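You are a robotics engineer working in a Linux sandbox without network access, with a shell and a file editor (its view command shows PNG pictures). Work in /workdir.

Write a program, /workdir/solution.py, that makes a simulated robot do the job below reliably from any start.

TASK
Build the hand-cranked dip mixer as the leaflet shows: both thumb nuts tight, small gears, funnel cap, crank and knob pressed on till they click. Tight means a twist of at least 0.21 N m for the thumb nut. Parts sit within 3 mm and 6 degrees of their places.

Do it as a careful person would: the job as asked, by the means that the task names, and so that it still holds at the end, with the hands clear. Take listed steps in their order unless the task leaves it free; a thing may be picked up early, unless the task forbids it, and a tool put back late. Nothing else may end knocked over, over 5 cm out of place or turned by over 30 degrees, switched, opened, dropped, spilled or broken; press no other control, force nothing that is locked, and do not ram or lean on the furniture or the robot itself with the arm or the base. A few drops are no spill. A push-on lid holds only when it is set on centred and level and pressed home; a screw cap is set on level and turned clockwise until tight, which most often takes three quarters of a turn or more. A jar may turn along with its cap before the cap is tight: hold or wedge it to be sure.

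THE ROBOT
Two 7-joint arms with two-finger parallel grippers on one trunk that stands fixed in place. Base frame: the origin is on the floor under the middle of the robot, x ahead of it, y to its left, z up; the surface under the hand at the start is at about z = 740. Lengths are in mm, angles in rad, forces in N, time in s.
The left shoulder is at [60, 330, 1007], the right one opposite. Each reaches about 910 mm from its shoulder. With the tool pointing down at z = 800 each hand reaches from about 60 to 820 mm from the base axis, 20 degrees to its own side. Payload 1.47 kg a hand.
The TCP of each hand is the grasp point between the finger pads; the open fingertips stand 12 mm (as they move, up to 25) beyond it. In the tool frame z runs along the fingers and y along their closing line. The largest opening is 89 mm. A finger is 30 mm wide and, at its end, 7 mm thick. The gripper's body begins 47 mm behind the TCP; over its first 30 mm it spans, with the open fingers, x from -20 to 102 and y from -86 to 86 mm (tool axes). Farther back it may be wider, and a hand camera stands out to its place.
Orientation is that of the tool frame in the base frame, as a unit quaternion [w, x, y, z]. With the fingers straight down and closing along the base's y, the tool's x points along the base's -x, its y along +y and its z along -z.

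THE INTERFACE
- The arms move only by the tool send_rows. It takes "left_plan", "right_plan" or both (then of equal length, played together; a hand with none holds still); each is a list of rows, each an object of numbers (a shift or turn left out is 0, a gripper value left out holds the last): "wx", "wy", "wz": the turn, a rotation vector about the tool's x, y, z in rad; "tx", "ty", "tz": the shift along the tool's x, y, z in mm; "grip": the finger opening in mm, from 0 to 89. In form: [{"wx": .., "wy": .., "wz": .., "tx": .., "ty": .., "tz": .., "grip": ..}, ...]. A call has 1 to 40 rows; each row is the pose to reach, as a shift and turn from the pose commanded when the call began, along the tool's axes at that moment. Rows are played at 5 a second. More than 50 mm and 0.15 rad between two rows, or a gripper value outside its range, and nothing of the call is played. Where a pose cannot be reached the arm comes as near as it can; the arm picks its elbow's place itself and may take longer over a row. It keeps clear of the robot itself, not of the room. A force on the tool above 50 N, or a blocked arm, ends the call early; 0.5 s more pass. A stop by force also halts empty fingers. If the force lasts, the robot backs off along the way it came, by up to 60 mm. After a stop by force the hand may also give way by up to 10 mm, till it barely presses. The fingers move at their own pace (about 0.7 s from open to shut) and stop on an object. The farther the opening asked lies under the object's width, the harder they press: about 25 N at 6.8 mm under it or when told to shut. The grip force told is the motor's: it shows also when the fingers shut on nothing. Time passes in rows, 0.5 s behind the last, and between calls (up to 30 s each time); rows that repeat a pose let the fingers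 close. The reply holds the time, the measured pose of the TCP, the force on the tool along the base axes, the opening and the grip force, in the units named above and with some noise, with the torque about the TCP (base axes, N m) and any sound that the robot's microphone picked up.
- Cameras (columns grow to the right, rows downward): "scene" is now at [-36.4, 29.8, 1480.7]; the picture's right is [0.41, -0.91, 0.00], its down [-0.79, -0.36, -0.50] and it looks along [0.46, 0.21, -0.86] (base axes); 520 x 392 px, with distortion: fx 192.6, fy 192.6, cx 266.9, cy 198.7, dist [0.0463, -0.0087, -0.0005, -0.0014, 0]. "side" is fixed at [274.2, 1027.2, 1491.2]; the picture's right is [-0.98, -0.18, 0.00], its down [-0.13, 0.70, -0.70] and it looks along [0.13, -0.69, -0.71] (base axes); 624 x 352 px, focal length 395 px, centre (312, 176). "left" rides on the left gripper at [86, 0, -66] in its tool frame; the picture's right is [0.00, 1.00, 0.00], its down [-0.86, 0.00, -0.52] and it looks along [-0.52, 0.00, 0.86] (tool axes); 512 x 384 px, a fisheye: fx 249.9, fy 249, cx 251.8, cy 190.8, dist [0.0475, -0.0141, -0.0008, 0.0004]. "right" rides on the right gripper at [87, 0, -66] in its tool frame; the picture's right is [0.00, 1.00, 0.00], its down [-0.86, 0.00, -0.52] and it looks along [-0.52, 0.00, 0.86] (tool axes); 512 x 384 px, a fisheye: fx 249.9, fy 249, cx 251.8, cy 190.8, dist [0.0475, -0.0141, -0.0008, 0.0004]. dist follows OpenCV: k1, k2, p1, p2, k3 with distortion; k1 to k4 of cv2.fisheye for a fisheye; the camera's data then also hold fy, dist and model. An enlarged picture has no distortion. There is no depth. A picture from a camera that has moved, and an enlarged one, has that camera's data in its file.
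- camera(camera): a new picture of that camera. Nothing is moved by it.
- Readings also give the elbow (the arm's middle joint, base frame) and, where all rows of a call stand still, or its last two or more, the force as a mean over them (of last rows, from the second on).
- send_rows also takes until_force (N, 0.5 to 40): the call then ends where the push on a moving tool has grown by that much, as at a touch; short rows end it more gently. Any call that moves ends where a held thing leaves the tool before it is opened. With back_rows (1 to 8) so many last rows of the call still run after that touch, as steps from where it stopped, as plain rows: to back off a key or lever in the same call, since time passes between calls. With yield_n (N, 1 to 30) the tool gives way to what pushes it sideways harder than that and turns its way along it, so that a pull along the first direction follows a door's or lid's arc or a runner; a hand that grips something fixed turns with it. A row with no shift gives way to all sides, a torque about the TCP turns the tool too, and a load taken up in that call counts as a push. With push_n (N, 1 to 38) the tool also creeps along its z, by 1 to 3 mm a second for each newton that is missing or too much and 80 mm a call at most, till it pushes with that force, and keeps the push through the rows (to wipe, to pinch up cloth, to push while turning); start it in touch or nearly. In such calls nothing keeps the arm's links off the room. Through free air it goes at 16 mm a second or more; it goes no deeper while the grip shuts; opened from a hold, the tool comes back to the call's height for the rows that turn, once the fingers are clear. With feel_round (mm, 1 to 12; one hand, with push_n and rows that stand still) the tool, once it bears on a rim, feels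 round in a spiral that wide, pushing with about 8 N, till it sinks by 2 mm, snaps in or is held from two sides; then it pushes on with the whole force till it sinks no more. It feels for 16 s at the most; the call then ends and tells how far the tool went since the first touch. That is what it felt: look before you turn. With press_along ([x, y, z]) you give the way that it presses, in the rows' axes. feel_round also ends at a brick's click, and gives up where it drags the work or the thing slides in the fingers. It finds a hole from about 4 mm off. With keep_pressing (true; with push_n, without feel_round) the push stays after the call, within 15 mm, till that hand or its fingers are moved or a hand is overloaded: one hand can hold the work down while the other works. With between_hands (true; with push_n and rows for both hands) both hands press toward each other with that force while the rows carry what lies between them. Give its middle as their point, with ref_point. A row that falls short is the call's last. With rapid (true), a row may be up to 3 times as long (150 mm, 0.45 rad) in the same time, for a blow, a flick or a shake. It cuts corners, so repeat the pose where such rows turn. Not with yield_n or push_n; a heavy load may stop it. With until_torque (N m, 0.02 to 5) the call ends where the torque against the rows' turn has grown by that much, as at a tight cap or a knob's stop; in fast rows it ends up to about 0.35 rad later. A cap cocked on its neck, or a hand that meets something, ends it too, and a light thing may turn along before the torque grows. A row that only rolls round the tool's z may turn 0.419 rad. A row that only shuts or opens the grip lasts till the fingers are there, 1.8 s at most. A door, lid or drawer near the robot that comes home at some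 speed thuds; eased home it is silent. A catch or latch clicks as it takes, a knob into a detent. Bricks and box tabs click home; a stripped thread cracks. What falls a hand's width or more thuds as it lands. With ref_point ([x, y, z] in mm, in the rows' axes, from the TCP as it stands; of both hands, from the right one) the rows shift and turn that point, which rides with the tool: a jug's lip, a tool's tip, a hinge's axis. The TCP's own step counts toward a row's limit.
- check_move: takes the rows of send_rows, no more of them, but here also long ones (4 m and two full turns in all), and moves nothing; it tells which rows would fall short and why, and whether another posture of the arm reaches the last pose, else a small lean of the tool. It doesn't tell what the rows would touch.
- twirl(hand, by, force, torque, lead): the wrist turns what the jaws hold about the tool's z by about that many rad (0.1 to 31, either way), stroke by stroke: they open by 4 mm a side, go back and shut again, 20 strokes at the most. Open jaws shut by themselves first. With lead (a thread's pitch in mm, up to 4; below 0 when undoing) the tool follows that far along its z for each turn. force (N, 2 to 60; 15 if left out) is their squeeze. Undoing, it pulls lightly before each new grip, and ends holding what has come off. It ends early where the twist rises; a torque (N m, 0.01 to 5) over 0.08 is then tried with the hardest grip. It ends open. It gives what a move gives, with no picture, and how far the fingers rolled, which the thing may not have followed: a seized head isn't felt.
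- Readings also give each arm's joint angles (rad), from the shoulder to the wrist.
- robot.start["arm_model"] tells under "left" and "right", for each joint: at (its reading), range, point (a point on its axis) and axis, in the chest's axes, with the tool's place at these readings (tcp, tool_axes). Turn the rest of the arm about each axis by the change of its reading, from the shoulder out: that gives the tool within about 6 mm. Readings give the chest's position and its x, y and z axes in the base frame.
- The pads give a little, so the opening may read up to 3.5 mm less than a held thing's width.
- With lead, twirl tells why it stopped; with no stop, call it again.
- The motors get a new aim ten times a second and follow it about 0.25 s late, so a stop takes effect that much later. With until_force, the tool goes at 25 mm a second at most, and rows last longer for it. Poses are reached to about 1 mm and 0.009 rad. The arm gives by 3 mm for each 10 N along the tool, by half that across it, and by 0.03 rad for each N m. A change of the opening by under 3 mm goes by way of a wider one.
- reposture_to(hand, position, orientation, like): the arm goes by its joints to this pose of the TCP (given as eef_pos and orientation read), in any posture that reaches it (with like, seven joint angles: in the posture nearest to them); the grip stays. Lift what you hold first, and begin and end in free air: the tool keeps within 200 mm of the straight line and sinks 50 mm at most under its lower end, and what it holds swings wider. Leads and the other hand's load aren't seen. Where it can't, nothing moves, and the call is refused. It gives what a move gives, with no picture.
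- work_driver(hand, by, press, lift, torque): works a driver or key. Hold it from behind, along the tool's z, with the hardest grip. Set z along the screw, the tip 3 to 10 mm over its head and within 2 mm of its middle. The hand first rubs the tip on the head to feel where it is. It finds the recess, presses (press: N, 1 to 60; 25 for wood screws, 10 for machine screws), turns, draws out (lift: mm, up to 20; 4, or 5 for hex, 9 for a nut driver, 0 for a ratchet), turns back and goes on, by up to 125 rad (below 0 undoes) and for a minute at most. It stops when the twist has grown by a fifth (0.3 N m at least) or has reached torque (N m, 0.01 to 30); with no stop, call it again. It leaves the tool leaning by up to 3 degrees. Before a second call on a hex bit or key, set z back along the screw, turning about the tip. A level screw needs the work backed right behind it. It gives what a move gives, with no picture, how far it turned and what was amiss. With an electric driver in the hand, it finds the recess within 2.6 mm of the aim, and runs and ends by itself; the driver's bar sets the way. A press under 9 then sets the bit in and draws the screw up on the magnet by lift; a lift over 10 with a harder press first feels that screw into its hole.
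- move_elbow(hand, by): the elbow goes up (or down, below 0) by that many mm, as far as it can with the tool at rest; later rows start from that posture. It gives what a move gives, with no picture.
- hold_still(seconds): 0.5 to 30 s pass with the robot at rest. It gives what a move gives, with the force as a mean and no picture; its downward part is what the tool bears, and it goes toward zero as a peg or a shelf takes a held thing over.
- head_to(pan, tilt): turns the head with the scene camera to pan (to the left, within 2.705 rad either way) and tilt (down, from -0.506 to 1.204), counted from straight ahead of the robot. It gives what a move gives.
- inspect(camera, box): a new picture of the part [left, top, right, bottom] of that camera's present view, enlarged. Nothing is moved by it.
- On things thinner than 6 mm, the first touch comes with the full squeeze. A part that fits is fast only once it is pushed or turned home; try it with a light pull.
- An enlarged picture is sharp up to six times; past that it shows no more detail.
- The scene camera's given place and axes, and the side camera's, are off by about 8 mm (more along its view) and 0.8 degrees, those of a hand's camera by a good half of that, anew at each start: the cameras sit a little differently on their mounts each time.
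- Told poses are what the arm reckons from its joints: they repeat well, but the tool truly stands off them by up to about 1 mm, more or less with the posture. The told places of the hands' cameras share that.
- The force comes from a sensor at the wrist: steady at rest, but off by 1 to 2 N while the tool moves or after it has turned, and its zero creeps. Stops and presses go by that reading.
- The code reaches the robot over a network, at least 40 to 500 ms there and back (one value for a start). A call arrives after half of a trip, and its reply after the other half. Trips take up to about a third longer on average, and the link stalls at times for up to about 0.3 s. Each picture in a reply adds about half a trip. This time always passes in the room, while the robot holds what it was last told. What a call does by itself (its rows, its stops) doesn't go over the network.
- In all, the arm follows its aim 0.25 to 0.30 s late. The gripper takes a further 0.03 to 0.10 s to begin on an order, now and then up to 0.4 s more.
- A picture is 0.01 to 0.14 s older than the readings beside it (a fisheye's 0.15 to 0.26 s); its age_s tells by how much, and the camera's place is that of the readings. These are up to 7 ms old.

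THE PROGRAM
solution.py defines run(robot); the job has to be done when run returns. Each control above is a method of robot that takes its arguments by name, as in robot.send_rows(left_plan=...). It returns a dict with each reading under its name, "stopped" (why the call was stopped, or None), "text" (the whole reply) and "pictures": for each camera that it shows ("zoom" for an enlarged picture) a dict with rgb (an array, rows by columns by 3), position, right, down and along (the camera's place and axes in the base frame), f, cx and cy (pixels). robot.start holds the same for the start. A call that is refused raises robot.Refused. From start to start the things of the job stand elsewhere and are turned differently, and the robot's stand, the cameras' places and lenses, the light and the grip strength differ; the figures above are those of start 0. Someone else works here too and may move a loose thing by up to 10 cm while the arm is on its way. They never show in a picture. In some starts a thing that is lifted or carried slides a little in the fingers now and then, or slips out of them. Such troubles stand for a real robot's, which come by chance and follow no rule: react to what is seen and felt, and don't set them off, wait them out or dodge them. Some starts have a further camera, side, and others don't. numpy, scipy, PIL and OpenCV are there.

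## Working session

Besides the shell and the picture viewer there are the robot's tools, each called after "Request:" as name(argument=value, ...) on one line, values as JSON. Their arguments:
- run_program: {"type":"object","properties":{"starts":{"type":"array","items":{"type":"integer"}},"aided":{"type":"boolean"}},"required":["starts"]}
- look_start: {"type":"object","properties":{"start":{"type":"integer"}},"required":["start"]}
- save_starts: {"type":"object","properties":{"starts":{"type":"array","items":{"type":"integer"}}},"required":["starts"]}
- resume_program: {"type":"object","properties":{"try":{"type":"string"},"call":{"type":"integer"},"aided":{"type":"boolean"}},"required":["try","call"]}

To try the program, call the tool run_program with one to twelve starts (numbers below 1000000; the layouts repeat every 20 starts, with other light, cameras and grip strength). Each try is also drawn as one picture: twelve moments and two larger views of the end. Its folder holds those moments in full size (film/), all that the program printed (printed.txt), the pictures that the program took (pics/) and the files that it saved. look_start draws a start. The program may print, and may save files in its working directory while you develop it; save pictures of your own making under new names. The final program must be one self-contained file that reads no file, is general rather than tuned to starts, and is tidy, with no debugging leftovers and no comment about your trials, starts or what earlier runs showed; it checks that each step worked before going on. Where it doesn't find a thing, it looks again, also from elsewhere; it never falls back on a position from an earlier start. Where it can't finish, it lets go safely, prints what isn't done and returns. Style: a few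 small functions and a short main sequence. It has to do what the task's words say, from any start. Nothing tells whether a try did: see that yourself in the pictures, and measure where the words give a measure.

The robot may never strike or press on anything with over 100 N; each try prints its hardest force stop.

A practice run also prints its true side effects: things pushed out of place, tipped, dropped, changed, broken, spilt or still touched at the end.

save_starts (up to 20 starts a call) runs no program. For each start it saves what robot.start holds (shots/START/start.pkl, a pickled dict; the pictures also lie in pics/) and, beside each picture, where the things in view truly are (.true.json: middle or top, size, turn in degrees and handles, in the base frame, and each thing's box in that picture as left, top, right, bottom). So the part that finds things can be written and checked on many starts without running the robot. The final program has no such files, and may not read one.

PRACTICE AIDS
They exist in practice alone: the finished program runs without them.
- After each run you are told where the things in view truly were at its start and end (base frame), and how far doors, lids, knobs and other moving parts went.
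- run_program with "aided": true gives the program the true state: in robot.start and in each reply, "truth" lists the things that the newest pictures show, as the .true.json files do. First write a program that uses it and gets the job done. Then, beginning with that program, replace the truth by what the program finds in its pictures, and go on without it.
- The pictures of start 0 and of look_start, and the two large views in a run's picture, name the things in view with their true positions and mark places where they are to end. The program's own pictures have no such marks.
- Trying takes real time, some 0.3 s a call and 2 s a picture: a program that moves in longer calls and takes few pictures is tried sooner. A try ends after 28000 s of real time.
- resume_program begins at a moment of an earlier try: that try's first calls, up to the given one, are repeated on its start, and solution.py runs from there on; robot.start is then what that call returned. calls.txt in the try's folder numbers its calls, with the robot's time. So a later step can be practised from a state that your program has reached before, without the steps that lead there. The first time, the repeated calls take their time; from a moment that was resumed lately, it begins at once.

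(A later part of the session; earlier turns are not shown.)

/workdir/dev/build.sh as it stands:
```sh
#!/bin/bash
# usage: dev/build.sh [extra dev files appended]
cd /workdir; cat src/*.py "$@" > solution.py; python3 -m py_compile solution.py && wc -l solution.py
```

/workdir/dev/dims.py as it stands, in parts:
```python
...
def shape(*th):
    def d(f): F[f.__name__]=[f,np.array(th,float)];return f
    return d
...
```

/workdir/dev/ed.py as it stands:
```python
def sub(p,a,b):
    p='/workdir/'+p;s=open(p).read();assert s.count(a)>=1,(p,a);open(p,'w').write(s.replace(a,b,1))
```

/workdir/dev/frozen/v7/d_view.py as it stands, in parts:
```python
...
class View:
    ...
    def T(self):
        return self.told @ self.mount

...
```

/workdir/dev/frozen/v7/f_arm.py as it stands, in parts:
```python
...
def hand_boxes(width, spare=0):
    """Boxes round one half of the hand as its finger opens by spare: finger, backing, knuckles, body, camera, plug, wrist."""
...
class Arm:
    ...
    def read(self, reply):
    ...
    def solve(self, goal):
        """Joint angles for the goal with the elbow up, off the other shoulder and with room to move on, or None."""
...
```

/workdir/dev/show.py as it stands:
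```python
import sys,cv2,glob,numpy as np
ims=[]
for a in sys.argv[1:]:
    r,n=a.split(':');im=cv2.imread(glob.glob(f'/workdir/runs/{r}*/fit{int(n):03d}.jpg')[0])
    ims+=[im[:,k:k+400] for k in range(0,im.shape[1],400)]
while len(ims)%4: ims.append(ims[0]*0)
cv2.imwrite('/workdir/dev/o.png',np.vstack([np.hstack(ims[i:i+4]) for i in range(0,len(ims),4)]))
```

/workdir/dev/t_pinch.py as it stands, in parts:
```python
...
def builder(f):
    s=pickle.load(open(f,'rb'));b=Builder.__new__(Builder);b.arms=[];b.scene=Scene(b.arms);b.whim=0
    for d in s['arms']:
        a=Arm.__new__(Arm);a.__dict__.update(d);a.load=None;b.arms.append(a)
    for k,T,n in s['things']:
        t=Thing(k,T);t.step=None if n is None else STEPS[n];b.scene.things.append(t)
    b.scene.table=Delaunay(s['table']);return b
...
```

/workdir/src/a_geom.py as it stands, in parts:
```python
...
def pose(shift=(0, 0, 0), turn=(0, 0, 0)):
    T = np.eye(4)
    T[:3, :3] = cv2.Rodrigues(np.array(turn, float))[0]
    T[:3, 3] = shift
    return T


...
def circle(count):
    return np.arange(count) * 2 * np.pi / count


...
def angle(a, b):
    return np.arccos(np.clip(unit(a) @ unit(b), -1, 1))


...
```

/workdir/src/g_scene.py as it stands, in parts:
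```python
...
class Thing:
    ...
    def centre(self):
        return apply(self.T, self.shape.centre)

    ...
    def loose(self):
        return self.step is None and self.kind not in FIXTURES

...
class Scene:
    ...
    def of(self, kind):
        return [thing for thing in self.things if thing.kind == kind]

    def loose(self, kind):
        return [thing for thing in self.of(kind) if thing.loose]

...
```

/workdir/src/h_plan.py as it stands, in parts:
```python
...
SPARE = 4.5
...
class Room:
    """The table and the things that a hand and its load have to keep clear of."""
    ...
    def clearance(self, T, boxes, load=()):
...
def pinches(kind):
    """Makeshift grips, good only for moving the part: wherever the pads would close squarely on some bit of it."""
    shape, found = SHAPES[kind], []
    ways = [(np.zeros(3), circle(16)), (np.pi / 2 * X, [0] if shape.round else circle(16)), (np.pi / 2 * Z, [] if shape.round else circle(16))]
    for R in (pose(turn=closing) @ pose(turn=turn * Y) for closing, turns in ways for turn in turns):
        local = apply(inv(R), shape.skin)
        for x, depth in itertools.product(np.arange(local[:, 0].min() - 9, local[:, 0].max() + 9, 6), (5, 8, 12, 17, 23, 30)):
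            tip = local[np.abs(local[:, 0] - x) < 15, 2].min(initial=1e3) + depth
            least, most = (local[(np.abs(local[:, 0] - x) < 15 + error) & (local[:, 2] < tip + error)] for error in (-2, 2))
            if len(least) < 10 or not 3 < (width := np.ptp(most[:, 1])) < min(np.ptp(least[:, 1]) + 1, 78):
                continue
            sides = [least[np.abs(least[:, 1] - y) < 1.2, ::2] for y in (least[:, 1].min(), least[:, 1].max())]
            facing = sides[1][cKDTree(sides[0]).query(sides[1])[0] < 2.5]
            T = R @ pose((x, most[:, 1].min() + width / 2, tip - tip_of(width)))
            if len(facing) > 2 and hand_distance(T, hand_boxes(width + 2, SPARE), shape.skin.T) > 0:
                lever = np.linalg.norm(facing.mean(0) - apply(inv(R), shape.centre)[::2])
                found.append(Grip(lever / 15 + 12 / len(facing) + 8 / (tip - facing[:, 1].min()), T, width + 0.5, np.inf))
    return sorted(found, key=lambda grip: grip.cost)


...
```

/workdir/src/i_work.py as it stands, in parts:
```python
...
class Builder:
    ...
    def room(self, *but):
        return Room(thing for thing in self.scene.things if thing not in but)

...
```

```bash
cd /workdir; cat src/a_geom.py src/c_parts.py; cat dev/x_debug.py dev/resume.sh dev/lg.sh dev/lib.py
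```

```text
import collections
import contextlib
import functools
import itertools

import cv2
import numpy as np
from scipy import ndimage
from scipy.spatial import Delaunay, cKDTree
from scipy.spatial.transform import Rotation

# ---------------------------------------------------------------- poses (4 x 4, mm and rad)

X, Y, Z = np.eye(3)
TABLE = 740.0
CHANCE = np.random.default_rng(0)


def pose(shift=(0, 0, 0), turn=(0, 0, 0)):
    T = np.eye(4)
    T[:3, :3] = cv2.Rodrigues(np.array(turn, float))[0]
    T[:3, 3] = shift
    return T


DOWN = pose(turn=np.pi * Y)
inv = np.linalg.inv


def unit(v):
    return np.divide(v, np.linalg.norm(v, axis=-1, keepdims=True) + 1e-12)


def circle(count):
    return np.arange(count) * 2 * np.pi / count


def apply(T, points):
    return points @ T[:3, :3].T + T[:3, 3]


def turn_of(T):
    return Rotation.from_matrix(T[:3, :3]).as_rotvec()


def yaw_of(T):
    return np.arctan2(T[1, 0], T[0, 0])


def angle(a, b):
    return np.arccos(np.clip(unit(a) @ unit(b), -1, 1))


def raised(T, dz):
    return pose(dz * Z) @ T


def turned(T, turn, point):
    """T turned about a point, both given in the base frame."""
    return pose(point, turn) @ pose(-np.asarray(point)) @ T


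def gap(A, B):
    """Distance and angle between two poses."""
    return np.linalg.norm(A[:3, 3] - B[:3, 3]), np.linalg.norm(turn_of(inv(A) @ B))


def holes(thickness, *places):
    return [lathe(r, 0, r, thickness, at=(x, y)) for r, x, y in places]


POSTS, WHISKS, AXLE, SPOUT = ((-72, 0), (72, 0)), ((-17.5, -10), (17.5, -10)), (0, 30.7), (0, -36)

SHAPES = dict(
    base=Shape([prism(oblong(95, 62, 22), 4, 11), lathe(38.5, 15, 38.5, 20),
                *(lathe(9, 15, 9, 96, 3.9, 96, 3.9, 144.5, 2.9, 146, at=post) for post in POSTS)],
               bulk=[prism(oblong(92, 59, 20), 0, 15)]),
    ring=Shape([lathe(47.8, 0, 47.8, 14)], [lathe(40.6, 0, 40.6, 11.5, 42.2, 14)]),
    bowl=Shape([lathe(37.8, 0, 39.3, 14, 49.2, 50, 51, 70.5)], [lathe(35.4, 5, 46.5, 50, 48.5, 70.5)]),
    deck=Shape([prism(oblong(90, 58, at=(0, 4)), 0, 7), lathe(6, 7, 6, 42, 4, 44, at=AXLE)],
               holes(7, *((4.7, *post) for post in POSTS), *((13, *whisk) for whisk in WHISKS), (7.5, *SPOUT))),
    whisk=Shape([lathe(2.3, 46, 2.3, 64, 11.5, 64, 11.5, 71.5, 15.8, 71.5, 15.8, 74.5, 5.9, 74.5, 5.9, 89, 4.4, 91)],
                smooth=[lathe(3, 0, 10.2, 9.5, 10.2, 30, 2.3, 46)]),
    small_gear=Shape([lathe(10.1, 0, 10.1, 17.7, 9.3, 19)], [lathe(6, 0, 6, 16)],
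                     bulk=[lathe(16, 0, 16, 8, 10, 11)]),
    washer=Shape([lathe(14.8, 0, 14.8, 5.2)], [lathe(6.4, 0, 6.4, 4.2, 7.2, 5.2)]),
    drive_gear=Shape([lathe(26.5, 0, 26.5, 9, 11, 9, 11, 39.7, 9.4, 41.8, 7, 41.8, 7, 53.3, 5.2, 56)],
                     [lathe(6.3, 0, 6.3, 35)], bulk=[lathe(32.5, 0, 32.5, 7, 26, 8.5)]),
    sleeve=Shape([lathe(9.8, 0, 9.8, 24)], [lathe(5.4, 0, 4.5, 1.3, 4.5, 22.7, 5.4, 24)]),
    cover=Shape([prism(oblong(90, 56, at=(0, 4)), 0, 4), prism(oblong(5.7, 10, 2, at=(0, 1.3)), 4, 21)],
                holes(4, *((4.8, *post) for post in POSTS), (12, *AXLE), (7.3, *SPOUT))),
    nut=Shape([prism(lobed(14.25, 0.55, 12), 4.5, 17), lathe(9, 0, 9, 4.5)], [lathe(4.15, 0, 4.15, 17)], lobes=12),
    funnel=Shape([lathe(6, 0, 6, 37, 10, 37, 10, 41, 20.7, 52, 20.7, 60.2, 19.7, 61.5)], [lathe(4, 41, 17.1, 52, 17.1, 61.5)]),
    cap=Shape([lathe(24.6, 0, 24.6, 10.5, 23.6, 12)], [lathe(21, 0, 21, 9)]),
    crank=Shape([lathe(13, 0, 13, 18, 11.8, 19.3), lathe(9, 11.5, 9, 19.3, 5, 19.3, 5, 34.5, 3.4, 37, at=(55, 0)),
                 prism(oblong(19, 7.6, at=(31, 0)), 12, 18.6)], [lathe(7, 0, 7, 14)]),
    knob=Shape([lathe(11.2, 0, 11.2, 19, 12.3, 24.5, 11.3, 29.7, 8, 32.5)], [lathe(5, 0, 5, 18)]),
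    rack=Shape([prism(oblong(110.5, 24), 70, 78)], holes(78, (13.2, -75, 0), (13.2, 0, 0), (13.2, 75, 0)),
               bulk=[prism(oblong(110.5, 24), 0, 70), prism(oblong(113, 34), 0, 7)]),
    board=Shape([prism(oblong(139.5, 86, 12), 9, 10), prism(oblong(6, 15, at=(31, 54)), 10, 22)],
                bulk=[prism(oblong(139.5, 86, 12), 0, 10), lathe(9, 10, 9, 19, 5, 19, 5, 30, at=(-108, 54))]),
    rails=Shape([*(prism(oblong(6.5, 140, at=(x, 0)), 0, 14) for x in (-54, 54)),
                 *(prism(oblong(48, 8, at=(0, y)), 0, 8) for y in (-119.5, 119.5))]),
    tray=Shape([prism(oblong(113, 78, 14), 11, 13)], bulk=[prism(oblong(113, 78, 14), 0, 13), prism(oblong(100, 62), 0, 26)]),
    ice_pack=Shape([prism(oblong(26, 9, 2), 1, 63)]),
    leaflet=Shape([wire((-210, 130, 3), (-210, 0, 3), (210, 0, 3), (210, 130, 3)), wire((-200, 93, 3), (200, 93, 3))],
                  bulk=[prism(oblong(220, 150, at=(0, 148)), 0, 2)]))

# The leaflet's steps: the part, its place on the base, the part it goes onto, and how far it slides on.
Step = collections.namedtuple('Step', 'kind place mate entry')
STEPS = [Step('ring', (0, 0, 15), 'base', 5), Step('bowl', (0, 0, 20), 'ring', 9), Step('deck', (0, 0, 96), 'base', 50),
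         *(Step('whisk', (*at, 31.5), 'deck', 72) for at in WHISKS),
         *(Step('small_gear', (*at, 106), 'whisk', 17) for at in WHISKS),
         Step('washer', (*AXLE, 103), 'deck', 37), Step('drive_gear', (*AXLE, 108), 'deck', 32),
         *(Step('sleeve', (*at, 103), 'base', 43) for at in POSTS), Step('cover', (0, 0, 127), 'base', 37),
         *(Step('nut', (*at, 131), 'base', 15) for at in POSTS), Step('funnel', (*SPOUT, 94), 'deck', 37),
         Step('cap', (*SPOUT, 147), 'funnel', 9), Step('crank', (*AXLE, 150), 'drive_gear', 14),
         Step('knob', (55, AXLE[1], 169.3), 'crank', 18)]
CLICKING = ('small_gear', 'cap', 'crank', 'knob')
REVERSIBLE = ('ring', 'washer', 'sleeve')
MIRROR_HEIGHT = dict(nut=10.75, cap=6)  # these have the same outline upside down
LYING_TILT = dict(whisk=1.48, funnel=1.29, bowl=1.35, drive_gear=2.06, small_gear=2.08)

# Where the pads may hold a part: from which height to which, its width there, the place, the closing lines' turns,
# the wall's lean, and what speaks against holding it there.
Hold = collections.namedtuple('Hold', 'low high width at spins lean cost', defaults=((0, 0), (0,), 0, 0))
HOLDS = dict(ring=[Hold(6.5, 14, 10, (0, 43), (0, np.pi))],
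             bowl=[Hold(52, 70, 6.4, (0, 44.5), (0, np.pi), -0.19), Hold(1, 14, 77.5, cost=4)],
             deck=[Hold(11, 42, 12, AXLE, (0, np.pi, 0.5, -0.5, np.pi + 0.5, np.pi - 0.5))],
             whisk=[Hold(76.5, 89, 11.8)], small_gear=[Hold(8, 18.5, 20.2), Hold(0.5, 8, 31.5, cost=5)],
             washer=[Hold(-0.5, 5.6, 29.6)], drive_gear=[Hold(14, 40, 22), Hold(0.5, 8, 64.5, cost=5)],
             sleeve=[Hold(4, 24, 19.6)], nut=[Hold(5, 17, 29, (0, 0), (np.pi / 12,))],
             cover=[Hold(6.5, 21, 11.4, (0, -1), (np.pi / 2, -np.pi / 2))], funnel=[Hold(50, 61, 41.4)],
             cap=[Hold(2.5, 11, 49.2)], knob=[Hold(6, 28, 24)],
             crank=[Hold(4, 18, 26, (0, 0), (0, np.pi)), Hold(9, 19, 77, (25.5, 0), (np.pi / 2, -np.pi / 2))])


# ======== development wrapper
import pickle,base64,zlib,sys,traceback,time
np.set_printoptions(precision=2,suppress=True,linewidth=220)
LOG=open('log.txt','w');NCALL=[0];NOW=[0.];NFIT=[0];KIND={id(s):k for k,s in SHAPES.items()};KEEP=[]
def log(*a):
    print(f'[{NCALL[0]} t{NOW[0]:.0f}]',*a,file=LOG,flush=True)
class Spy:
    def __init__(s,r): s.r=r;s.start=r.start;s.Refused=r.Refused
    def __getattr__(s,name):
        def call(**k):
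            NCALL[0]+=1
            if NCALL[0]>2300: raise KeyboardInterrupt
            try: r=getattr(s.r,name)(**k)
            except s.r.Refused as e: log('REFUSED',name,e,{a:np.round(b,2).tolist() for a,b in k.items() if a in('position','like','box')});raise
            NOW[0]=r.get('time_s',NOW[0])
            if name not in('inspect','hold_still') and (name!='reposture_to' or r['stopped']):
                h=k.get('hand') or ('left' if 'left_plan' in k else 'right');rows=k.get(h+'_plan',[{}])
                extra={a:b for a,b in r.items() if a not in('text','time_s','pictures','stopped','truth') and not a.startswith(('left','right','chest','head ','head,','stopped'))}
                log('   ',name,h[0],len(rows),{a:round(b,2) for a,b in rows[-1].items() if abs(b)>.009 or a=='grip'},{a:(np.round(b,2).tolist() if not isinstance(b,str) else b) for a,b in k.items() if not a.endswith('plan') and a!='hand'} or '','->',np.array(r[h+'_eef_pos']),'F',np.array(r[h+'_contact_force']),'M',np.array(r[h+'_wrist_torque']),'w',r[h+'_width'],'g',r[h+'_grasp_force'],extra or '',r['stopped'] or '',[l for l in r['text'].split('\n') if not l.startswith(('left','right','chest','head','time_s','stopped','heard','the left tool','the right tool'))] or '')
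            return r
        return call
def overlay(v,shape,T0,T,size=400):
    im=v.rgb.copy()
    L=shape.outline(apply(inv(T),v.T[:3,3]));p=apply(T,L[:,:3]);p=p[v.shows(p)]
    for u in v.pixels(p): cv2.circle(im,(u*16).astype(int).tolist(),12,(0,255,255),-1,cv2.LINE_AA,4)
    return cv2.resize(im,(size,size),interpolation=cv2.INTER_AREA)
_fit=fit;QUIET=[0]
def fit(shape,T,views,spread,reaches,frame=None):
    T2,m=_fit(shape,T,views,spread,reaches,frame)
    if not QUIET[0]:
        F=pose(apply(T,shape.centre)) if frame is None else frame;D=inv(F)@T2@inv(T)@F;k=KIND.get(id(shape),'mixer');NFIT[0]+=1
        log(f'  fit#{NFIT[0]}',k,len(views),'m %.2f'%m,'d',D[:3,3],'deg',np.degrees(turn_of(D)),'at',T2[:3,3],'tilt %.1f'%np.degrees(angle(T2[:3,2],Z)))
        if len(views)<3:
            im=np.hstack([overlay(v,shape,T,T2) for v in views]);cv2.putText(im,f'{NFIT[0]} {k} {m:.2f}',(4,16),0,.55,(255,255,0),2)
            cv2.imwrite(f'fit{NFIT[0]:03d}.jpg',im[...,::-1])
            pickle.dump((k,T,T2,spread,reaches,frame,[(v.told,v.mount.copy(),v.f,v.middle,cv2.imencode('.jpg',v.rgb,[1,97])[1],[(KIND.get(id(s),'finger'),P) for s,P in v.riders+v.blockers]) for v in views],[(t.kind,t.T) for t in getattr(shape,'things',[])]),open(f'fit{NFIT[0]:03d}.pkl','wb'))
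    return T2,m
_update=Scene.update
def update(self,views,area):
    QUIET[0]=1;t=time.time();before={id(x):x.centre for x in self.things}
    try: out=_update(self,views,area)
    finally: QUIET[0]=0
    log('update',len(views),'%.0fs'%(time.time()-t),'missing',[k for k in {**FIXTURES,**LARGE_PARTS,**SMALL_PARTS} if self.missing(k)],'new',[(x.kind,x.centre.round().astype(int).tolist(),round(np.degrees(angle(x.T[:3,2],Z)))) for x in self.things if id(x) not in before])
    if len(views)<10 or before: pickle.dump([(v.told,v.mount.copy(),v.f,v.middle,cv2.imencode('.jpg',v.rgb,[1,95])[1],[]) for v in views],open(f'scan{NCALL[0]:04d}.pkl','wb'))
    log('faint',[(x.kind,x.centre.round().astype(int).tolist(),round(np.degrees(angle(x.T[:3,2],Z))),round(float(x.worth),3)) for x in out if self.missing(x.kind)]);return out
Scene.update=update
_choose=choose
def choose(arms,thing,*a,**k):
    t=time.time();p=_choose(arms,thing,*a,**k)
    log(' choose',thing.kind,'%.1fs'%(time.time()-t),p and f'{p.arm.side} cost {p.cost:.1f} tilt {np.degrees(p.grip.slant):.0f} w {p.grip.width} G {p.grip.T[:3,3]}')
    return p
def report(t): log('TROUBLE',t if isinstance(t,Trouble) else traceback.format_exc())
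_insert=Builder.insert
def insert(self,arm,step,seat):
    ok=_insert(self,arm,step,seat);log('INSERT',step.kind,ok,'h %.1f'%(arm.load.T[2,3]-seat[2,3]),arm.heard);return ok
Builder.insert=insert
for _n in('set_aside','set_down','recover','scan','sweep','bears_out'):
    def _w(self,*a,_f=getattr(Builder,_n),_n=_n):
        log('CALL',_n,*[getattr(x,'kind',None) or getattr(x,'side',x) for x in a[:1]]);return _f(self,*a)
    setattr(Builder,_n,_w)
_am=Scene.adjust_mixer
def am(self,views,point,*a,**k):
    b=self.of('base')[0];T=b.T;m=_am(self,views,point,*a,**k)
    if QUIET[0]: log('MIXER',len(views),'m %.2f'%m,b.T[:3,3]-T[:3,3],'%.1f'%np.degrees(gap(T,b.T)[1]))
    return m
Scene.adjust_mixer=am
def state(b):
    return dict(things=[(t.kind,t.T,t.step and STEPS.index(t.step)) for t in b.scene.things],table=b.scene.table and b.scene.table.points,arms=[{k:v for k,v in vars(a).items() if k not in('robot','load')} for a in b.arms])
_build=Builder.build_in
def build_in(self,step):
    n=STEPS.index(step);log('==== STEP',n,step.kind);pickle.dump(state(self),open(f'state{n:02d}_{NCALL[0]}.pkl','wb'))
    _build(self,step);t=[t for t in self.scene.things if t.step==step][0];B=self.scene.of('base')[0].T;D=inv(B@pose(step.place))@t.T
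    log('DONE',n,step.kind,'off',D[:3,3],'tilt %.1f'%np.degrees(angle(t.T[:3,2],Z)),'yaw %.1f'%np.degrees(yaw_of(D)))
Builder.build_in=build_in
RESUME=None
_Binit=Builder.__init__
def Binit(self,robot):
    if RESUME is None: return _Binit(self,robot)
    s=pickle.loads(zlib.decompress(base64.b64decode(RESUME)));NCALL[0]=s['call'];self.arms=[];self.scene=Scene(self.arms);self.whim=0;self.focus=None;self.upset=False
    for d in s['arms']:
        a=Arm.__new__(Arm);a.__dict__.update(d);a.robot=robot;a.load=None;a.squeezing=False;a.heard='';self.arms.append(a);a.read(robot.hold_still(seconds=.5))
    for k,T,n in s['things']:
        t=Thing(k,T);t.step=None if n is None else STEPS[n];self.scene.things.append(t)
    self.scene.table=Delaunay(s['table']);self.get_bearings=self.clear_site=lambda:None
    done=[t.step for t in self.scene.things];self.build_in=lambda step:None if step in done else Builder.build_in(self,step)
Builder.__init__=Binit
_run=run
def run(robot):
    try: _run(Spy(robot))
    except BaseException: log(traceback.format_exc());print(traceback.format_exc()[-300:])
    log('END');print('calls',NCALL[0],'t',NOW[0])
#!/bin/bash
# usage: dev/resume.sh runs/NNN_startK/stateNN_CALL.pkl [extra.py] : builds solution.py with that state embedded
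cd /workdir; python3 - "$1" > /tmp/resume.py <<'P'
import sys,pickle,zlib,base64,re
s=pickle.load(open(sys.argv[1],'rb'));s['call']=int(re.findall(r'_(\d+)\.pkl',sys.argv[1])[0])
print('RESUME=%r'%base64.b64encode(zlib.compress(pickle.dumps(s))).decode())
P
shift; dev/build.sh dev/x_debug.py /tmp/resume.py "$@"
#!/bin/bash
# compact log: dev/lg.sh RUN [from-step] [to-step]
awk -v a="${2:--1}" -v b="${3:-99}" 'BEGIN{s=-1} /==== STEP/{s=$5} s>=a && s<=b' /workdir/runs/$1*/log.txt | grep -v "{'grip'" | sed -E "s/stopped in row ([0-9]+) \((left|right) hand\): the force on the tool changed by as.*/STOP\1/; s/send_rows //; s/'//g; s/ +/ /g; s/\[ /[/g; s/ \]/]/g; s/until_force/uf/; s/ g [0-9.]+//; s/ t[0-9]+\]/]/" | cut -c1-${W:-200}
import glob,pickle,sys,time
for f in sorted(glob.glob('/workdir/src/*.py')): exec(compile(open(f).read(),f,'exec'))
np.set_printoptions(precision=2,suppress=True,linewidth=200)
cv2.setNumThreads(1)
NAMES={'bowl ring':'ring','dip bowl':'bowl','drive gear':'drive_gear','feed funnel':'funnel','gear cover':'cover','gear deck':'deck','mixer base':'base','mixer whisk':'whisk','small gear':'small_gear','spacer sleeve':'sleeve','thrust washer':'washer','thumb nut':'nut'}
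def draw(v,shape,T,im=None,s=1,col=(0,255,255)):
    im=cv2.resize(v.rgb,None,fx=s,fy=s,interpolation=cv2.INTER_CUBIC) if im is None else im
    L=shape.outline(apply(inv(T),v.T[:3,3]));p=apply(T,L[:,:3]);p=p[v.shows(p)]
    for u in (v.pixels(p)+.5)*s-.5: cv2.circle(im,(u*16).astype(int).tolist(),12,col,-1,cv2.LINE_AA,4)
    return im
def survey(s):
    FM=pickle.load(open('/workdir/dev/mounts.pkl','rb'))
    return [View(p,FM[s,p['hand']]) for p in pickle.load(open(f'/workdir/dev/S/{s}.pkl','rb')) if p['tag']=='survey']
def grid(ims,n,sz=None,f='/workdir/dev/o.png'):
    ims=[cv2.resize(i,(sz,sz),interpolation=cv2.INTER_AREA) for i in ims] if sz else list(ims)
    while len(ims)%n: ims.append(ims[0]*0)
    cv2.imwrite(f,np.vstack([np.hstack(ims[i:i+n]) for i in range(0,len(ims),n)])[...,::-1])
TRUTH=pickle.load(open('/workdir/dev/truth.pkl','rb'))
def load(s):
    f=sorted(glob.glob(f'/workdir/runs/*_start{s}/P.pkl'))[-1];M={'left':np.eye(4),'right':np.eye(4)};out={'survey':[],'cal':[]}
    for p in pickle.load(open(f,'rb')):
        fin=pose([0,p['w']/2,tip_of(p['w'])]);v=View(p,apply(p['tool'],CAMERA),M[p['hand']],[(FINGER,p['tool']@pose(turn=t*Z)@fin) for t in(0,np.pi)]);v.hand=p['hand'];out[p['tag']].append(v)
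    return out['survey'],out['cal'],M
def calibrated(s):
    S,C,M=load(s);b=[t for t in TRUTH[s%20] if t['name']=='mixer base'][0]
    for h in M:
        T=pose([*b['centre'][:2],TABLE],np.radians(b['yaw'])*Z)
        fit(SHAPES['base'],T,[v for v in C if v.hand==h],[6,6,.3,.001,.001,.04,3,3,5,.006,.006,.006],[16,10,5,2],frame=T)
    return S,C,M
def truth(s,kind): return [t for t in TRUTH[s%20] if NAMES.get(t['name'])==kind]
def ortho(S,z=750,lo=(140,-450),hi=(860,720),s=1.5):
    x,y=np.meshgrid(np.arange(hi[0],lo[0],-1/s),np.arange(hi[1],lo[1],-1/s),indexing='ij');P=np.dstack([x,y,0*x+z])
    best=np.full(x.shape,1e9);im=np.zeros((*x.shape,3),np.uint8)
    for v in S:
        px=v.pixels(P);ok=((px>2)&(px<509)).all(2);d=np.hypot(x-v.T[0,3],y-v.T[1,3]);u=ok&(d<best)
        im[u]=cv2.remap(v.rgb,px,None,cv2.INTER_LINEAR)[u];best[u]=d[u]
    for X_ in range(200,900,100): cv2.putText(im,str(X_),(0,int((hi[0]-X_)*s)),0,.5,(0,0,255))
    for Y_ in range(-400,800,100): cv2.putText(im,str(Y_),(int((hi[1]-Y_)*s),12),0,.5,(0,0,255))
    return im
STARTS=[40,21,22,43,24,25,46,27,28,29,30,31,32,33,34,35,36,37,38,39]
def close12(tag):
    P=pickle.load(open('/workdir/dev/close12.pkl','rb'));M,D=pickle.load(open('/workdir/dev/d12.pkl','rb'))[:2]
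    vs=[View(p,M[p['hand']].copy()) for p in P if p['tag']==tag][:3];return vs,[d[1] for d in D.values() if d[0]==tag][0]
def unpack(vs):
    out=[]
    for told,mount,f,mid,jpg,bl in vs:
        v=View.__new__(View);v.told,v.mount,v.f,v.middle,v.rgb,v.noise=told,mount,f,mid,cv2.imdecode(jpg,1),{}
        v.riders=[(FINGER if k=='finger' else SHAPES[k],P) for k,P in bl];v.blockers=[];out.append(v)
    return out
def loadfit(run,n):
    k,T,T2,spread,reaches,frame,vs,grp=pickle.load(open(glob.glob(f'/workdir/runs/{run}*/fit{n:03d}.pkl')[0],'rb'))
    return k,T,T2,spread,reaches,frame,unpack(vs),grp
PARTS={**LARGE_PARTS,**SMALL_PARTS}
```

```bash
cd /workdir; export OMP_NUM_THREADS=1 OPENBLAS_NUM_THREADS=1; ls runs/021_start125/ | grep -v ^fit | tr '\n' ' '; cat > /tmp/c.py <<'E'
exec(open('/workdir/dev/t_pinch.py').read().split("if __name__")[0])
b=builder(glob.glob('/workdir/runs/021_start125/state16_937*')[0]);th=b.scene.loose('crank')[0]
print(th.T, b.scene.of('base')[0].T)
R=b.room(th);G=pinches('crank');print(len(G))
rows=[]
for g in G:
    t=th.T@g.T;lean=angle(t[:3,2],-Z);c=R.clearance(t,hand_boxes(g.width,SPARE))
    if c>0: rows.append((g.cost,lean,t[2,1],t[2,0],c,g.width,*t[:3,3],*[a.solve(t) is not None for a in b.arms]))
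print(np.array(rows))
E
python3 /tmp/c.py
```

```text
calls.txt film film.png log.txt pics printed.txt scan0224.pkl scan0913.pkl scan0937.pkl scan0952.pkl scan0967.pkl scan1068.pkl scan1090.pkl scan1105.pkl scan1120.pkl scan1135.pkl scan1150.pkl scan1165.pkl solution.py state00_140.pkl state01_185.pkl state01_224.pkl state02_267.pkl state03_308.pkl state04_351.pkl state05_399.pkl state06_439.pkl state07_483.pkl state08_527.pkl state09_574.pkl state10_616.pkl state11_659.pkl state12_700.pkl state13_741.pkl state14_784.pkl state15_825.pkl state16_1090.pkl state16_1105.pkl state16_1120.pkl state16_1135.pkl state16_1150.pkl state16_868.pkl state16_921.pkl state16_937.pkl state16_952.pkl state16_967.pkl [[ -0.44   0.09   0.9  478.63]
 [ -0.88   0.16  -0.44 104.65]
 [ -0.19  -0.98   0.01 769.06]
 [  0.     0.     0.     1.  ]] [[  0.     1.    -0.   444.9 ]
 [ -1.     0.    -0.   170.02]
 [ -0.     0.     1.   739.93]
 [  0.     0.     0.     1.  ]]
1931
[]
```

```bash
cd /workdir; export OMP_NUM_THREADS=1 OPENBLAS_NUM_THREADS=1; cat > /tmp/c.py <<'E'
exec(open('/workdir/dev/t_pinch.py').read().split("if __name__")[0])
b=builder(glob.glob('/workdir/runs/021_start125/state16_937*')[0]);th=b.scene.loose('crank')[0]
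R=b.room(th);G=pinches('crank');print(len(G))
print([(t.kind,t.centre.round().tolist()) for t in b.scene.things if np.linalg.norm(t.centre-th.centre)<250])
rows=[]
for g in G:
    t=th.T@g.T;lean=angle(t[:3,2],-Z);c=R.clearance(t,hand_boxes(g.width,SPARE));c2=Room([]).clearance(t,hand_boxes(g.width,SPARE))
    if c2>0 and lean<1.4 and abs(t[2,1])<.6: rows.append((g.cost,lean,t[2,1],t[2,0],c,c2,g.width,*t[:3,3],*t[:3,2],*[a.solve(t) is not None for a in b.arms]))
rows=np.array(rows);print(len(rows));print(rows[np.argsort(rows[:,8])][:40])
E
python3 /tmp/c.py; ls runs/021_start125/film; ls runs/021_start125/pics | tail -3
```

```text
1931
[('board', [382.0, -104.0, 755.0]), ('base', [445.0, 170.0, 813.0]), ('rack', [530.0, -107.0, 779.0]), ('knob', [448.0, -163.0, 766.0]), ('ring', [446.0, 170.0, 762.0]), ('bowl', [445.0, 170.0, 795.0]), ('deck', [449.0, 170.0, 858.0]), ('whisk', [435.0, 187.0, 817.0]), ('whisk', [436.0, 151.0, 817.0]), ('small_gear', [435.0, 187.0, 855.0]), ('small_gear', [437.0, 151.0, 856.0]), ('washer', [476.0, 170.0, 845.0]), ('drive_gear', [476.0, 170.0, 875.0]), ('sleeve', [444.0, 241.0, 856.0]), ('sleeve', [445.0, 98.0, 855.0]), ('cover', [449.0, 169.0, 878.0]), ('nut', [444.0, 242.0, 880.0]), ('nut', [445.0, 97.0, 880.0]), ('funnel', [408.0, 169.0, 865.0]), ('cap', [410.0, 169.0, 892.0]), ('crank', [484.0, 74.0, 764.0])]
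406
[[  4.93   0.58   0.01   0.55   0.     3.45  26.   466.62  25.81 770.62   0.25   0.49  -0.84   1.     0.  ]
 [  4.02   0.97   0.01   0.83   0.     1.88  26.   466.96  26.43 766.43   0.37   0.74  -0.56   1.     0.  ]
 [  6.91   0.58   0.01   0.55   0.    10.08  26.   467.84  28.37 777.25   0.25   0.49  -0.84   1.     0.  ]
 [  7.57   0.8    0.19   0.69   0.     2.41   9.5  503.7   29.4  771.15  -0.57   0.43  -0.7    0.     1.  ]
 [  4.02   0.97   0.01   0.83   0.     6.83  26.   468.43  29.48 771.39   0.37   0.74  -0.56   1.     0.  ]
 [  4.31   0.43   0.19   0.37   0.     4.4   10.   501.31  29.78 773.63  -0.26   0.32  -0.91   0.     1.  ]
 [  5.6    1.18   0.19   0.91   0.     0.92   9.5  505.24  29.83 765.53  -0.79   0.47  -0.38   0.     1.  ]
 [  5.6    1.18   0.19   0.91   0.     6.35   9.5  502.69  29.94 770.96  -0.79   0.47  -0.38   0.     1.  ]
 [  5.6    1.18   0.19   0.91   0.    11.78   9.5  500.15  30.06 776.4   -0.79   0.47  -0.38   0.     1.  ]
 [  4.05   0.58   0.01   0.55   0.     6.74  26.   468.83  30.32 773.9    0.25   0.49  -0.84   1.     0.  ]
 [  3.11   0.8    0.19   0.69   0.     0.22  10.   501.89  30.46 769.02  -0.57   0.43  -0.7    0.     1.  ]
 [  7.57   0.8    0.19   0.69   0.     6.55   9.5  499.53  30.59 775.29  -0.57   0.43  -0.7    0.     1.  ]
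 [  7.67   0.19   0.01   0.19   0.    16.36  26.   468.97  30.71 781.72   0.09   0.16  -0.98   1.     1.  ]
 [  5.3    0.43   0.19   0.37   0.     9.35  10.   496.92  30.9  778.59  -0.26   0.32  -0.91   0.     1.  ]
 [  3.31   0.43   0.19   0.37   0.     0.76  10.   500.26  31.06 769.99  -0.26   0.32  -0.91   0.     1.  ]
 [  3.18   1.18   0.19   0.91   0.     5.16  10.   500.22  31.13 769.78  -0.79   0.47  -0.38   0.     1.  ]
 [  3.18   1.18   0.19   0.91   0.    10.6   10.   497.67  31.24 775.21  -0.79   0.47  -0.38   0.     1.  ]
 [  5.14   1.18   0.19   0.91   0.    16.03  10.   495.13  31.36 780.64  -0.79   0.47  -0.38   0.     1.  ]
 [  4.41   0.19   0.01   0.19   0.    12.43  26.   469.32  31.37 777.79   0.09   0.16  -0.98   1.     1.  ]
 [  2.88   0.43   0.19   0.37   0.     6.62  10.   496.14  31.87 775.85  -0.26   0.32  -0.91   0.     1.  ]
 [  4.11   0.19   0.19  -0.01   0.    14.5   10.   493.93  32.07 780.07   0.09   0.16  -0.98   1.     1.  ]
 [  3.73   0.19   0.01   0.19   0.     7.52  26.   469.76  32.18 772.88   0.09   0.16  -0.98   1.     1.  ]
 [  4.02   0.97   0.01   0.83   0.    11.79  26.   469.91  32.52 776.34   0.37   0.74  -0.56   1.     1.  ]
 [  3.58   0.19   0.19  -0.01   0.    10.57  10.   494.28  32.72 776.14   0.09   0.16  -0.98   1.     1.  ]
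 [  3.23   0.58   0.01   0.55   0.     2.55  26.   470.07  32.76 769.72   0.25   0.49  -0.84   1.     0.  ]
 [  6.91   0.58   0.01   0.55   0.    13.37  26.   470.05  32.88 780.54   0.25   0.49  -0.84   1.     0.  ]
 [  2.07   0.43   0.19   0.37   0.     2.98  10.   495.09  33.15 772.21  -0.26   0.32  -0.91   0.     1.  ]
 [  3.51   0.19   0.01   0.19   0.     1.62  26.   470.29  33.16 766.98   0.09   0.16  -0.98   1.     1.  ]
 [  3.24   0.97   0.01   0.83   0.     4.01  26.   470.28  33.17 768.57   0.37   0.74  -0.56   1.     0.  ]
 [  3.31   0.19   0.19  -0.01   0.     5.65  10.   494.72  33.54 771.23   0.09   0.16  -0.98   1.     1.  ]
 [  4.1    0.19   0.19  -0.01   0.    17.41  10.   488.29  34.24 782.98   0.09   0.16  -0.98   1.     1.  ]
 [  2.68   0.19   0.19  -0.01   0.    14.46  10.   488.55  34.73 780.04   0.09   0.16  -0.98   1.     1.  ]
 [  4.05   0.58   0.01   0.55   0.    10.02  26.   471.04  34.83 777.19   0.25   0.49  -0.84   1.     0.  ]
 [  3.89   0.44   0.19  -0.38   0.     1.41   9.5  492.32  35.13 770.63   0.42  -0.02  -0.91   0.     1.  ]
 [  4.08   0.44   0.19  -0.38   0.     6.84   9.5  489.78  35.25 776.07   0.42  -0.02  -0.91   0.     1.  ]
 [  4.43   0.44   0.19  -0.38   0.    11.37   9.5  487.66  35.34 780.59   0.42  -0.02  -0.91   0.     1.  ]
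 [  2.12   0.19   0.19  -0.01   0.    10.53  10.   488.9   35.39 776.11   0.09   0.16  -0.98   1.     1.  ]
 [  5.88   0.44   0.19  -0.38   0.    14.99   9.5  485.96  35.42 784.22   0.42  -0.02  -0.91   0.     1.  ]
 [  4.58   0.97   0.01   0.83   0.    16.74  26.   471.38  35.57 781.3    0.37   0.74  -0.56   1.     1.  ]
 [  6.62   0.19   0.01   0.19   0.    17.47  26.   471.58  36.   782.84   0.09   0.16  -0.98   1.     1.  ]]
00_0s.png
01_46s.png
02_92s.png
03_141s.png
04_252s.png
05_395s.png
06_607s.png
07_786s.png
08_1000s.png
09_1205s.png
10_1524s.png
11_1844s.png
995_zoom.png
998_zoom.json
998_zoom.png
```

```bash
cd /workdir; export OMP_NUM_THREADS=1 OPENBLAS_NUM_THREADS=1; python3 - <<'E'
exec(open('/workdir/dev/ed.py').read())
sub('src/h_plan.py',"""    ways = [(np.zeros(3), circle(16)), (np.pi / 2 * X, [0] if shape.round else circle(16)), (np.pi / 2 * Z, [] if shape.round else circle(16))]
    for R in (pose(turn=closing) @ pose(turn=turn * Y) for closing, turns in ways for turn in turns):
""","""    ways = [pose(turn=closing) @ pose(turn=turn * Y) for closing in (np.zeros(3), np.pi / 2 * X, np.pi / 2 * Z) for turn in circle(16)]
    for R in ways[:17] if shape.round else [R @ pose(turn=roll * Z) for R in ways for roll in (0, np.pi)]:
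""")
E
python3 dev/t_pinch.py 021_start125:16_937:crank 021_start128:07_734:washer
```

```text
021_start125:16_937:crank [484.11  73.97 764.45] 3902 pinches 1.5s
  tilt 12 2.4s None
  tilt 25 2.6s None
  tilt 90 2.6s left cost 11.4 own 3.0 w 8.0 tool z [ 0.25  0.49 -0.84] at [472.39  58.01 789.79]
   way [ 0.   -0.71  0.71] [ 1.47  3.27 10.3  12.39 14.72 15.05 14.75 14.58 15.  ]
021_start128:07_734:washer [627.65   8.75 754.73] 370 pinches 0.1s
  tilt 28 2.4s None
  tilt 57 4.1s left cost 5.9 own 1.6 w 5.5 tool z [-0.   -0.02 -1.  ] at [621.04   9.64 782.06]
   way [0. 0. 1.] [ 0.39  8.31 13.28 18.4  23.37 28.28 30.   30.   30.  ]
```

```bash
cd /workdir; dev/resume.sh runs/021_start125/state16_937.pkl
```

```text
1656 solution.py
```

Request:
resume_program(try="021_start125", call=937)

```text
start 125: the program ran to its end; ended at 2075 s after 343 calls; force stops 0; side effects: none; picture: runs/022_start125/film.png
truly, at the start (base frame, mm): mixer base middle [445.0, 170.0, 813.0], turned -90.0 degrees; bowl ring middle [294.0, 112.0, 747.0], turned -21.0 degrees; dip bowl middle [527.0, 345.0, 775.0], turned -92.0 degrees; gear deck middle [340.0, 404.0, 774.0], turned -171.0 degrees; mixer whisk middle [517.0, 40.0, 785.0], turned -85.0 degrees; mixer whisk middle [632.0, -112.0, 785.0], turned 121.0 degrees; thrust washer middle [435.0, 3.0, 761.0], turned -90.0 degrees; drive gear middle [426.0, -237.0, 778.0], turned 11.0 degrees; spacer sleeve middle [603.0, 165.0, 752.0], turned -59.0 degrees; spacer sleeve middle [353.0, 275.0, 752.0], turned 171.0 degrees; gear cover middle [588.0, 525.0, 765.0], turned 49.0 degrees; feed funnel middle [532.0, -183.0, 811.0], turned -89.0 degrees; small gear middle [260.0, -22.0, 749.0], turned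 -39.0 degrees; small gear middle [609.0, 9.0, 749.0], turned -149.0 degrees; thumb nut middle [434.0, -54.0, 758.0], turned 178.0 degrees; thumb nut middle [425.0, -105.0, 758.0], turned -99.0 degrees
truly, at the end (base frame, mm): mixer base middle [445.0, 170.0, 813.0], turned -90.0 degrees; bowl ring middle [445.0, 170.0, 763.0], turned -9.0 degrees; dip bowl middle [444.0, 171.0, 796.0], turned 146.0 degrees; gear deck middle [449.0, 170.0, 858.0], turned -90.0 degrees; mixer whisk middle [436.0, 152.0, 817.0], turned -87.0 degrees; mixer whisk middle [435.0, 187.0, 817.0], turned 162.0 degrees; thrust washer middle [476.0, 170.0, 845.0], turned -90.0 degrees; drive gear middle [476.0, 170.0, 876.0], turned 38.0 degrees; spacer sleeve middle [444.0, 242.0, 855.0], turned -14.0 degrees; spacer sleeve middle [444.0, 98.0, 855.0], turned 66.0 degrees; gear cover middle [450.0, 170.0, 878.0], turned -90.0 degrees; feed funnel middle [410.0, 169.0, 865.0], turned -91.0 degrees; small gear middle [435.0, 187.0, 856.0], turned -10.0 degrees; small gear middle [436.0, 152.0, 856.0], turned -137.0 degrees; thumb nut middle [445.0, 98.0, 880.0], turned -162.0 degrees; thumb nut middle [445.0, 242.0, 880.0], turned -68.0 degrees
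Not built in: crank, knob
calls 1280 t 2075.2
```

```bash
cd /workdir; W=210 dev/lg.sh 022_start125 | grep -v "fit#" | head -90
```

```text
[939] ==== STEP 16 crank
[939] choose crank 0.7s None
[939] CALL set_aside crank
[939] choose crank 0.3s None
[939] choose crank 0.3s None
[939] choose crank 0.3s None
[939] choose crank 2.9s None
[939] choose crank 0.8s None
[939] choose crank 0.9s left cost 11.4 tilt inf w 7.999999999999998 G [39.97 -28.54 15.25]
[947] choose crank 0.8s None
[947] choose crank 0.8s None
[947] TROUBLE the crank cannot be taken
[947] CALL recover
[948] l 3 {tz: -20.0} -> [508.8 43.5 926.2] F [-1.2 0. 0.2] M [0.02 -0.18 -0.09] w 16.8 
[948] CALL scan [484.11 73.97 764.45]
[964] MIXER 5 m 0.61 [-0.4 -0.22 0.21] 0.0
[964] update 5 2s missing [] new []
[964] faint []
[964] ==== STEP 16 crank
[964] choose crank 0.0s None
[964] CALL set_aside crank
[964] choose crank 0.3s None
[964] choose crank 0.3s None
[964] choose crank 0.3s None
[964] choose crank 0.9s None
[964] choose crank 0.8s None
[964] choose crank 0.9s left cost 13.0 tilt inf w 7.000000000000002 G [34.6 -31.27 15.25]
[973] choose crank 0.8s None
[973] choose crank 0.8s None
[973] TROUBLE the crank cannot be taken
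[973] CALL recover
[973] CALL scan [483.61 73.84 764.59]
[989] MIXER 5 m 0.62 [0.26 0.19 0.07] 0.0
[989] update 5 2s missing [] new []
[989] faint []
[989] ==== STEP 16 crank
[989] choose crank 0.0s None
[989] CALL set_aside crank
[989] choose crank 0.2s None
[989] choose crank 0.2s None
[989] choose crank 0.3s None
[989] choose crank 0.8s None
[989] choose crank 0.9s None
[989] choose crank 0.9s left cost 14.0 tilt inf w 7.999999999999998 G [41.11 -31.31 15.25]
[996] choose crank 0.8s None
[996] choose crank 0.8s None
[996] TROUBLE the crank cannot be taken
[996] CALL recover
[996] CALL scan [483.87 74.29 763.95]
[1012] MIXER 5 m 0.62 [-0.32 -0.16 -0.05] 0.0
[1012] update 5 2s missing [] new []
[1012] faint []
[1012] ==== STEP 16 crank
[1012] choose crank 0.0s None
[1012] CALL set_aside crank
[1012] choose crank 0.2s None
[1012] choose crank 0.2s None
[1012] choose crank 0.2s None
[1012] choose crank 0.8s None
[1012] choose crank 0.8s None
[1012] choose crank 0.8s left cost 15.1 tilt inf w 7.999999999999998 G [39.97 -28.54 15.25]
[1019] choose crank 0.8s None
[1019] choose crank 0.8s None
[1019] TROUBLE the crank cannot be taken
[1019] CALL recover
[1019] CALL scan [483.66 74.14 764.03]
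[1035] MIXER 5 m 0.62 [0.12 -0.03 0.01] 0.0
[1035] update 5 2s missing [] new []
[1035] faint []
[1035] ==== STEP 16 crank
[1035] CALL sweep
[1134] MIXER 4 m 0.59 [0.35 0.2 -0.05] 0.2
[1134] update 32 24s missing [crank] new []
[1134] faint [(crank, [481, 69, 761], 91, 0.018)]
[1134] CALL bears_out crank
[1142] choose crank 0.0s None
[1142] CALL set_aside crank
[1142] choose crank 0.2s None
[1142] choose crank 0.2s None
[1142] choose crank 0.2s None
[1142] choose crank 0.8s None
[1142] choose crank 0.7s None
[1142] choose crank 0.7s None
[1142] choose crank 0.7s None
[1142] TROUBLE the crank cannot be taken
[1142] CALL recover
[1142] CALL scan [480.65 68.53 760.79]
[1157] MIXER 5 m 0.62 [-0.49 -0.07 0.07] 0.2
[1157] update 5 2s missing [] new []
[1157] faint []
```

```bash
cd /workdir; export OMP_NUM_THREADS=1 OPENBLAS_NUM_THREADS=1; W=210 dev/lg.sh 022_start125 | grep "fit#" | head -12;  W=210 dev/lg.sh 022_start125 | grep -v "fit#" | sed -n '91,200p' | grep -v None | cut -c1-150; python3 dev/show.py 022_start125:1 022_start125:2
```

```text
[947] fit#1 crank 2 m 0.48 d [-0.71 0.63 -0.11] deg [1.72 5.79 2.17] at [477.31 104.91 770.46] tilt 95.6
[947] fit#2 crank 2 m 0.48 d [-0.16 -0.1 0.33] deg [-0.89 -0.09 -0.57] at [477.45 104.96 770.3] tilt 95.2
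[947] fit#3 crank 2 m 0.46 d [-0.22 0.77 -1.17] deg [-15.58 5.63 4.38] at [477.32 104.6 770.91] tilt 97.2
[947] fit#4 crank 2 m 0.32 d [-0.89 1.7 -1.14] deg [-1.48 -4.19 5.79] at [476.17 103.94 775.3] tilt 104.2
[947] fit#5 crank 2 m 0.47 d [-0.74 0.61 -0.1] deg [2.22 -13.95 1.8] at [477.32 104.87 770.57] tilt 95.9
[947] fit#6 crank 2 m 0.47 d [-0.76 0.61 -0.07] deg [16.02 -7.86 1.26] at [477.25 104.88 770.47] tilt 95.8
[947] fit#7 crank 2 m 0.24 d [1.29 -0.85 -0.86] deg [0.44 4.85 3.25] at [477.72 103.2 758.19] tilt 85.5
[947] fit#8 crank 2 m 0.24 d [2.23 -2.28 1.27] deg [3.11 -6.99 -1.67] at [482.22 102.75 762.38] tilt 65.9
[947] fit#9 crank 2 m 0.28 d [-2.61 1.64 -1.05] deg [6.42 -4.84 0.72] at [474.06 105.77 768.67] tilt 70.6
[947] fit#10 crank 2 m 0.46 d [0.42 1.03 -1.59] deg [-11.64 18.53 3.] at [478.4 105.2 769.44] tilt 95.1
[947] fit#11 crank 2 m 0.26 d [-0.65 -0.89 1.49] deg [-6.31 -2.5 -1.43] at [477.5 95.08 787.7] tilt 102.7
[947] fit#12 crank 2 m 0.17 d [-0.43 -0.04 0.01] deg [-1.57 4.77 -0.94] at [487.36 98.05 784.38] tilt 133.7
[1157] ==== STEP 16 crank
[1157] CALL set_aside crank
[1157] choose crank 0.8s left cost 15.0 tilt inf w 7.999999999999998 G [41.11 -31.31 15.25]
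[1164] TROUBLE the crank cannot be taken
[1164] CALL recover
[1164] CALL scan [482.01 71.24 762.89]
[1180] MIXER 5 m 0.62 [0.18 -0.02 -0.17] 0.0
[1180] update 5 2s missing [] new []
[1180] faint []
[1180] ==== STEP 16 crank
[1180] CALL set_aside crank
[1180] choose crank 0.8s left cost 15.4 tilt inf w 7.999999999999998 G [41.11 -31.31 15.25]
[1188] TROUBLE the crank cannot be taken
[1188] CALL recover
[1188] CALL scan [483.91 74.21 763.63]
[1204] MIXER 5 m 0.62 [-0.1 0.11 0.16] 0.0
[1204] update 5 2s missing [] new []
[1204] faint []
[1204] ==== STEP 16 crank
[1204] CALL set_aside crank
[1204] choose crank 0.9s left cost 17.3 tilt inf w 7.000000000000002 G [34.6 -31.27 15.25]
[1211] TROUBLE the crank cannot be taken
[1211] CALL recover
[1211] CALL scan [483.52 74.02 764.75]
[1227] MIXER 5 m 0.61 [0.21 -0.02 0.02] 0.0
[1227] update 5 2s missing [] new []
[1227] faint []
[1227] ==== STEP 16 crank
[1227] CALL set_aside crank
[1227] choose crank 0.9s left cost 14.0 tilt inf w 7.999999999999998 G [41.11 -31.31 15.25]
[1236] TROUBLE the crank cannot be taken
[1236] CALL recover
[1236] CALL scan [483.96 74.15 764.29]
[1252] MIXER 5 m 0.61 [-0.08 0.1 -0.17] 0.0
[1252] update 5 2s missing [] new []
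[1252] faint []
[1252] ==== STEP 16 crank
[1252] CALL set_aside crank
[1252] choose crank 0.9s left cost 15.0 tilt inf w 7.999999999999998 G [41.11 -31.31 15.25]
[1261] TROUBLE the crank cannot be taken
[1261] CALL recover
[1262] l 3 {tz: -20.0} -> [496.2 26.8 913.5] F [-1.2 -0.2 0.5] M [0.03 -0.18 -0.09] w 16.5 
[1262] CALL scan [484.13 74.05 764.27]
[1278] MIXER 5 m 0.62 [0.04 -0.04 0.1] 0.0
[1278] update 5 2s missing [] new []
[1278] faint []
[1280] END
```

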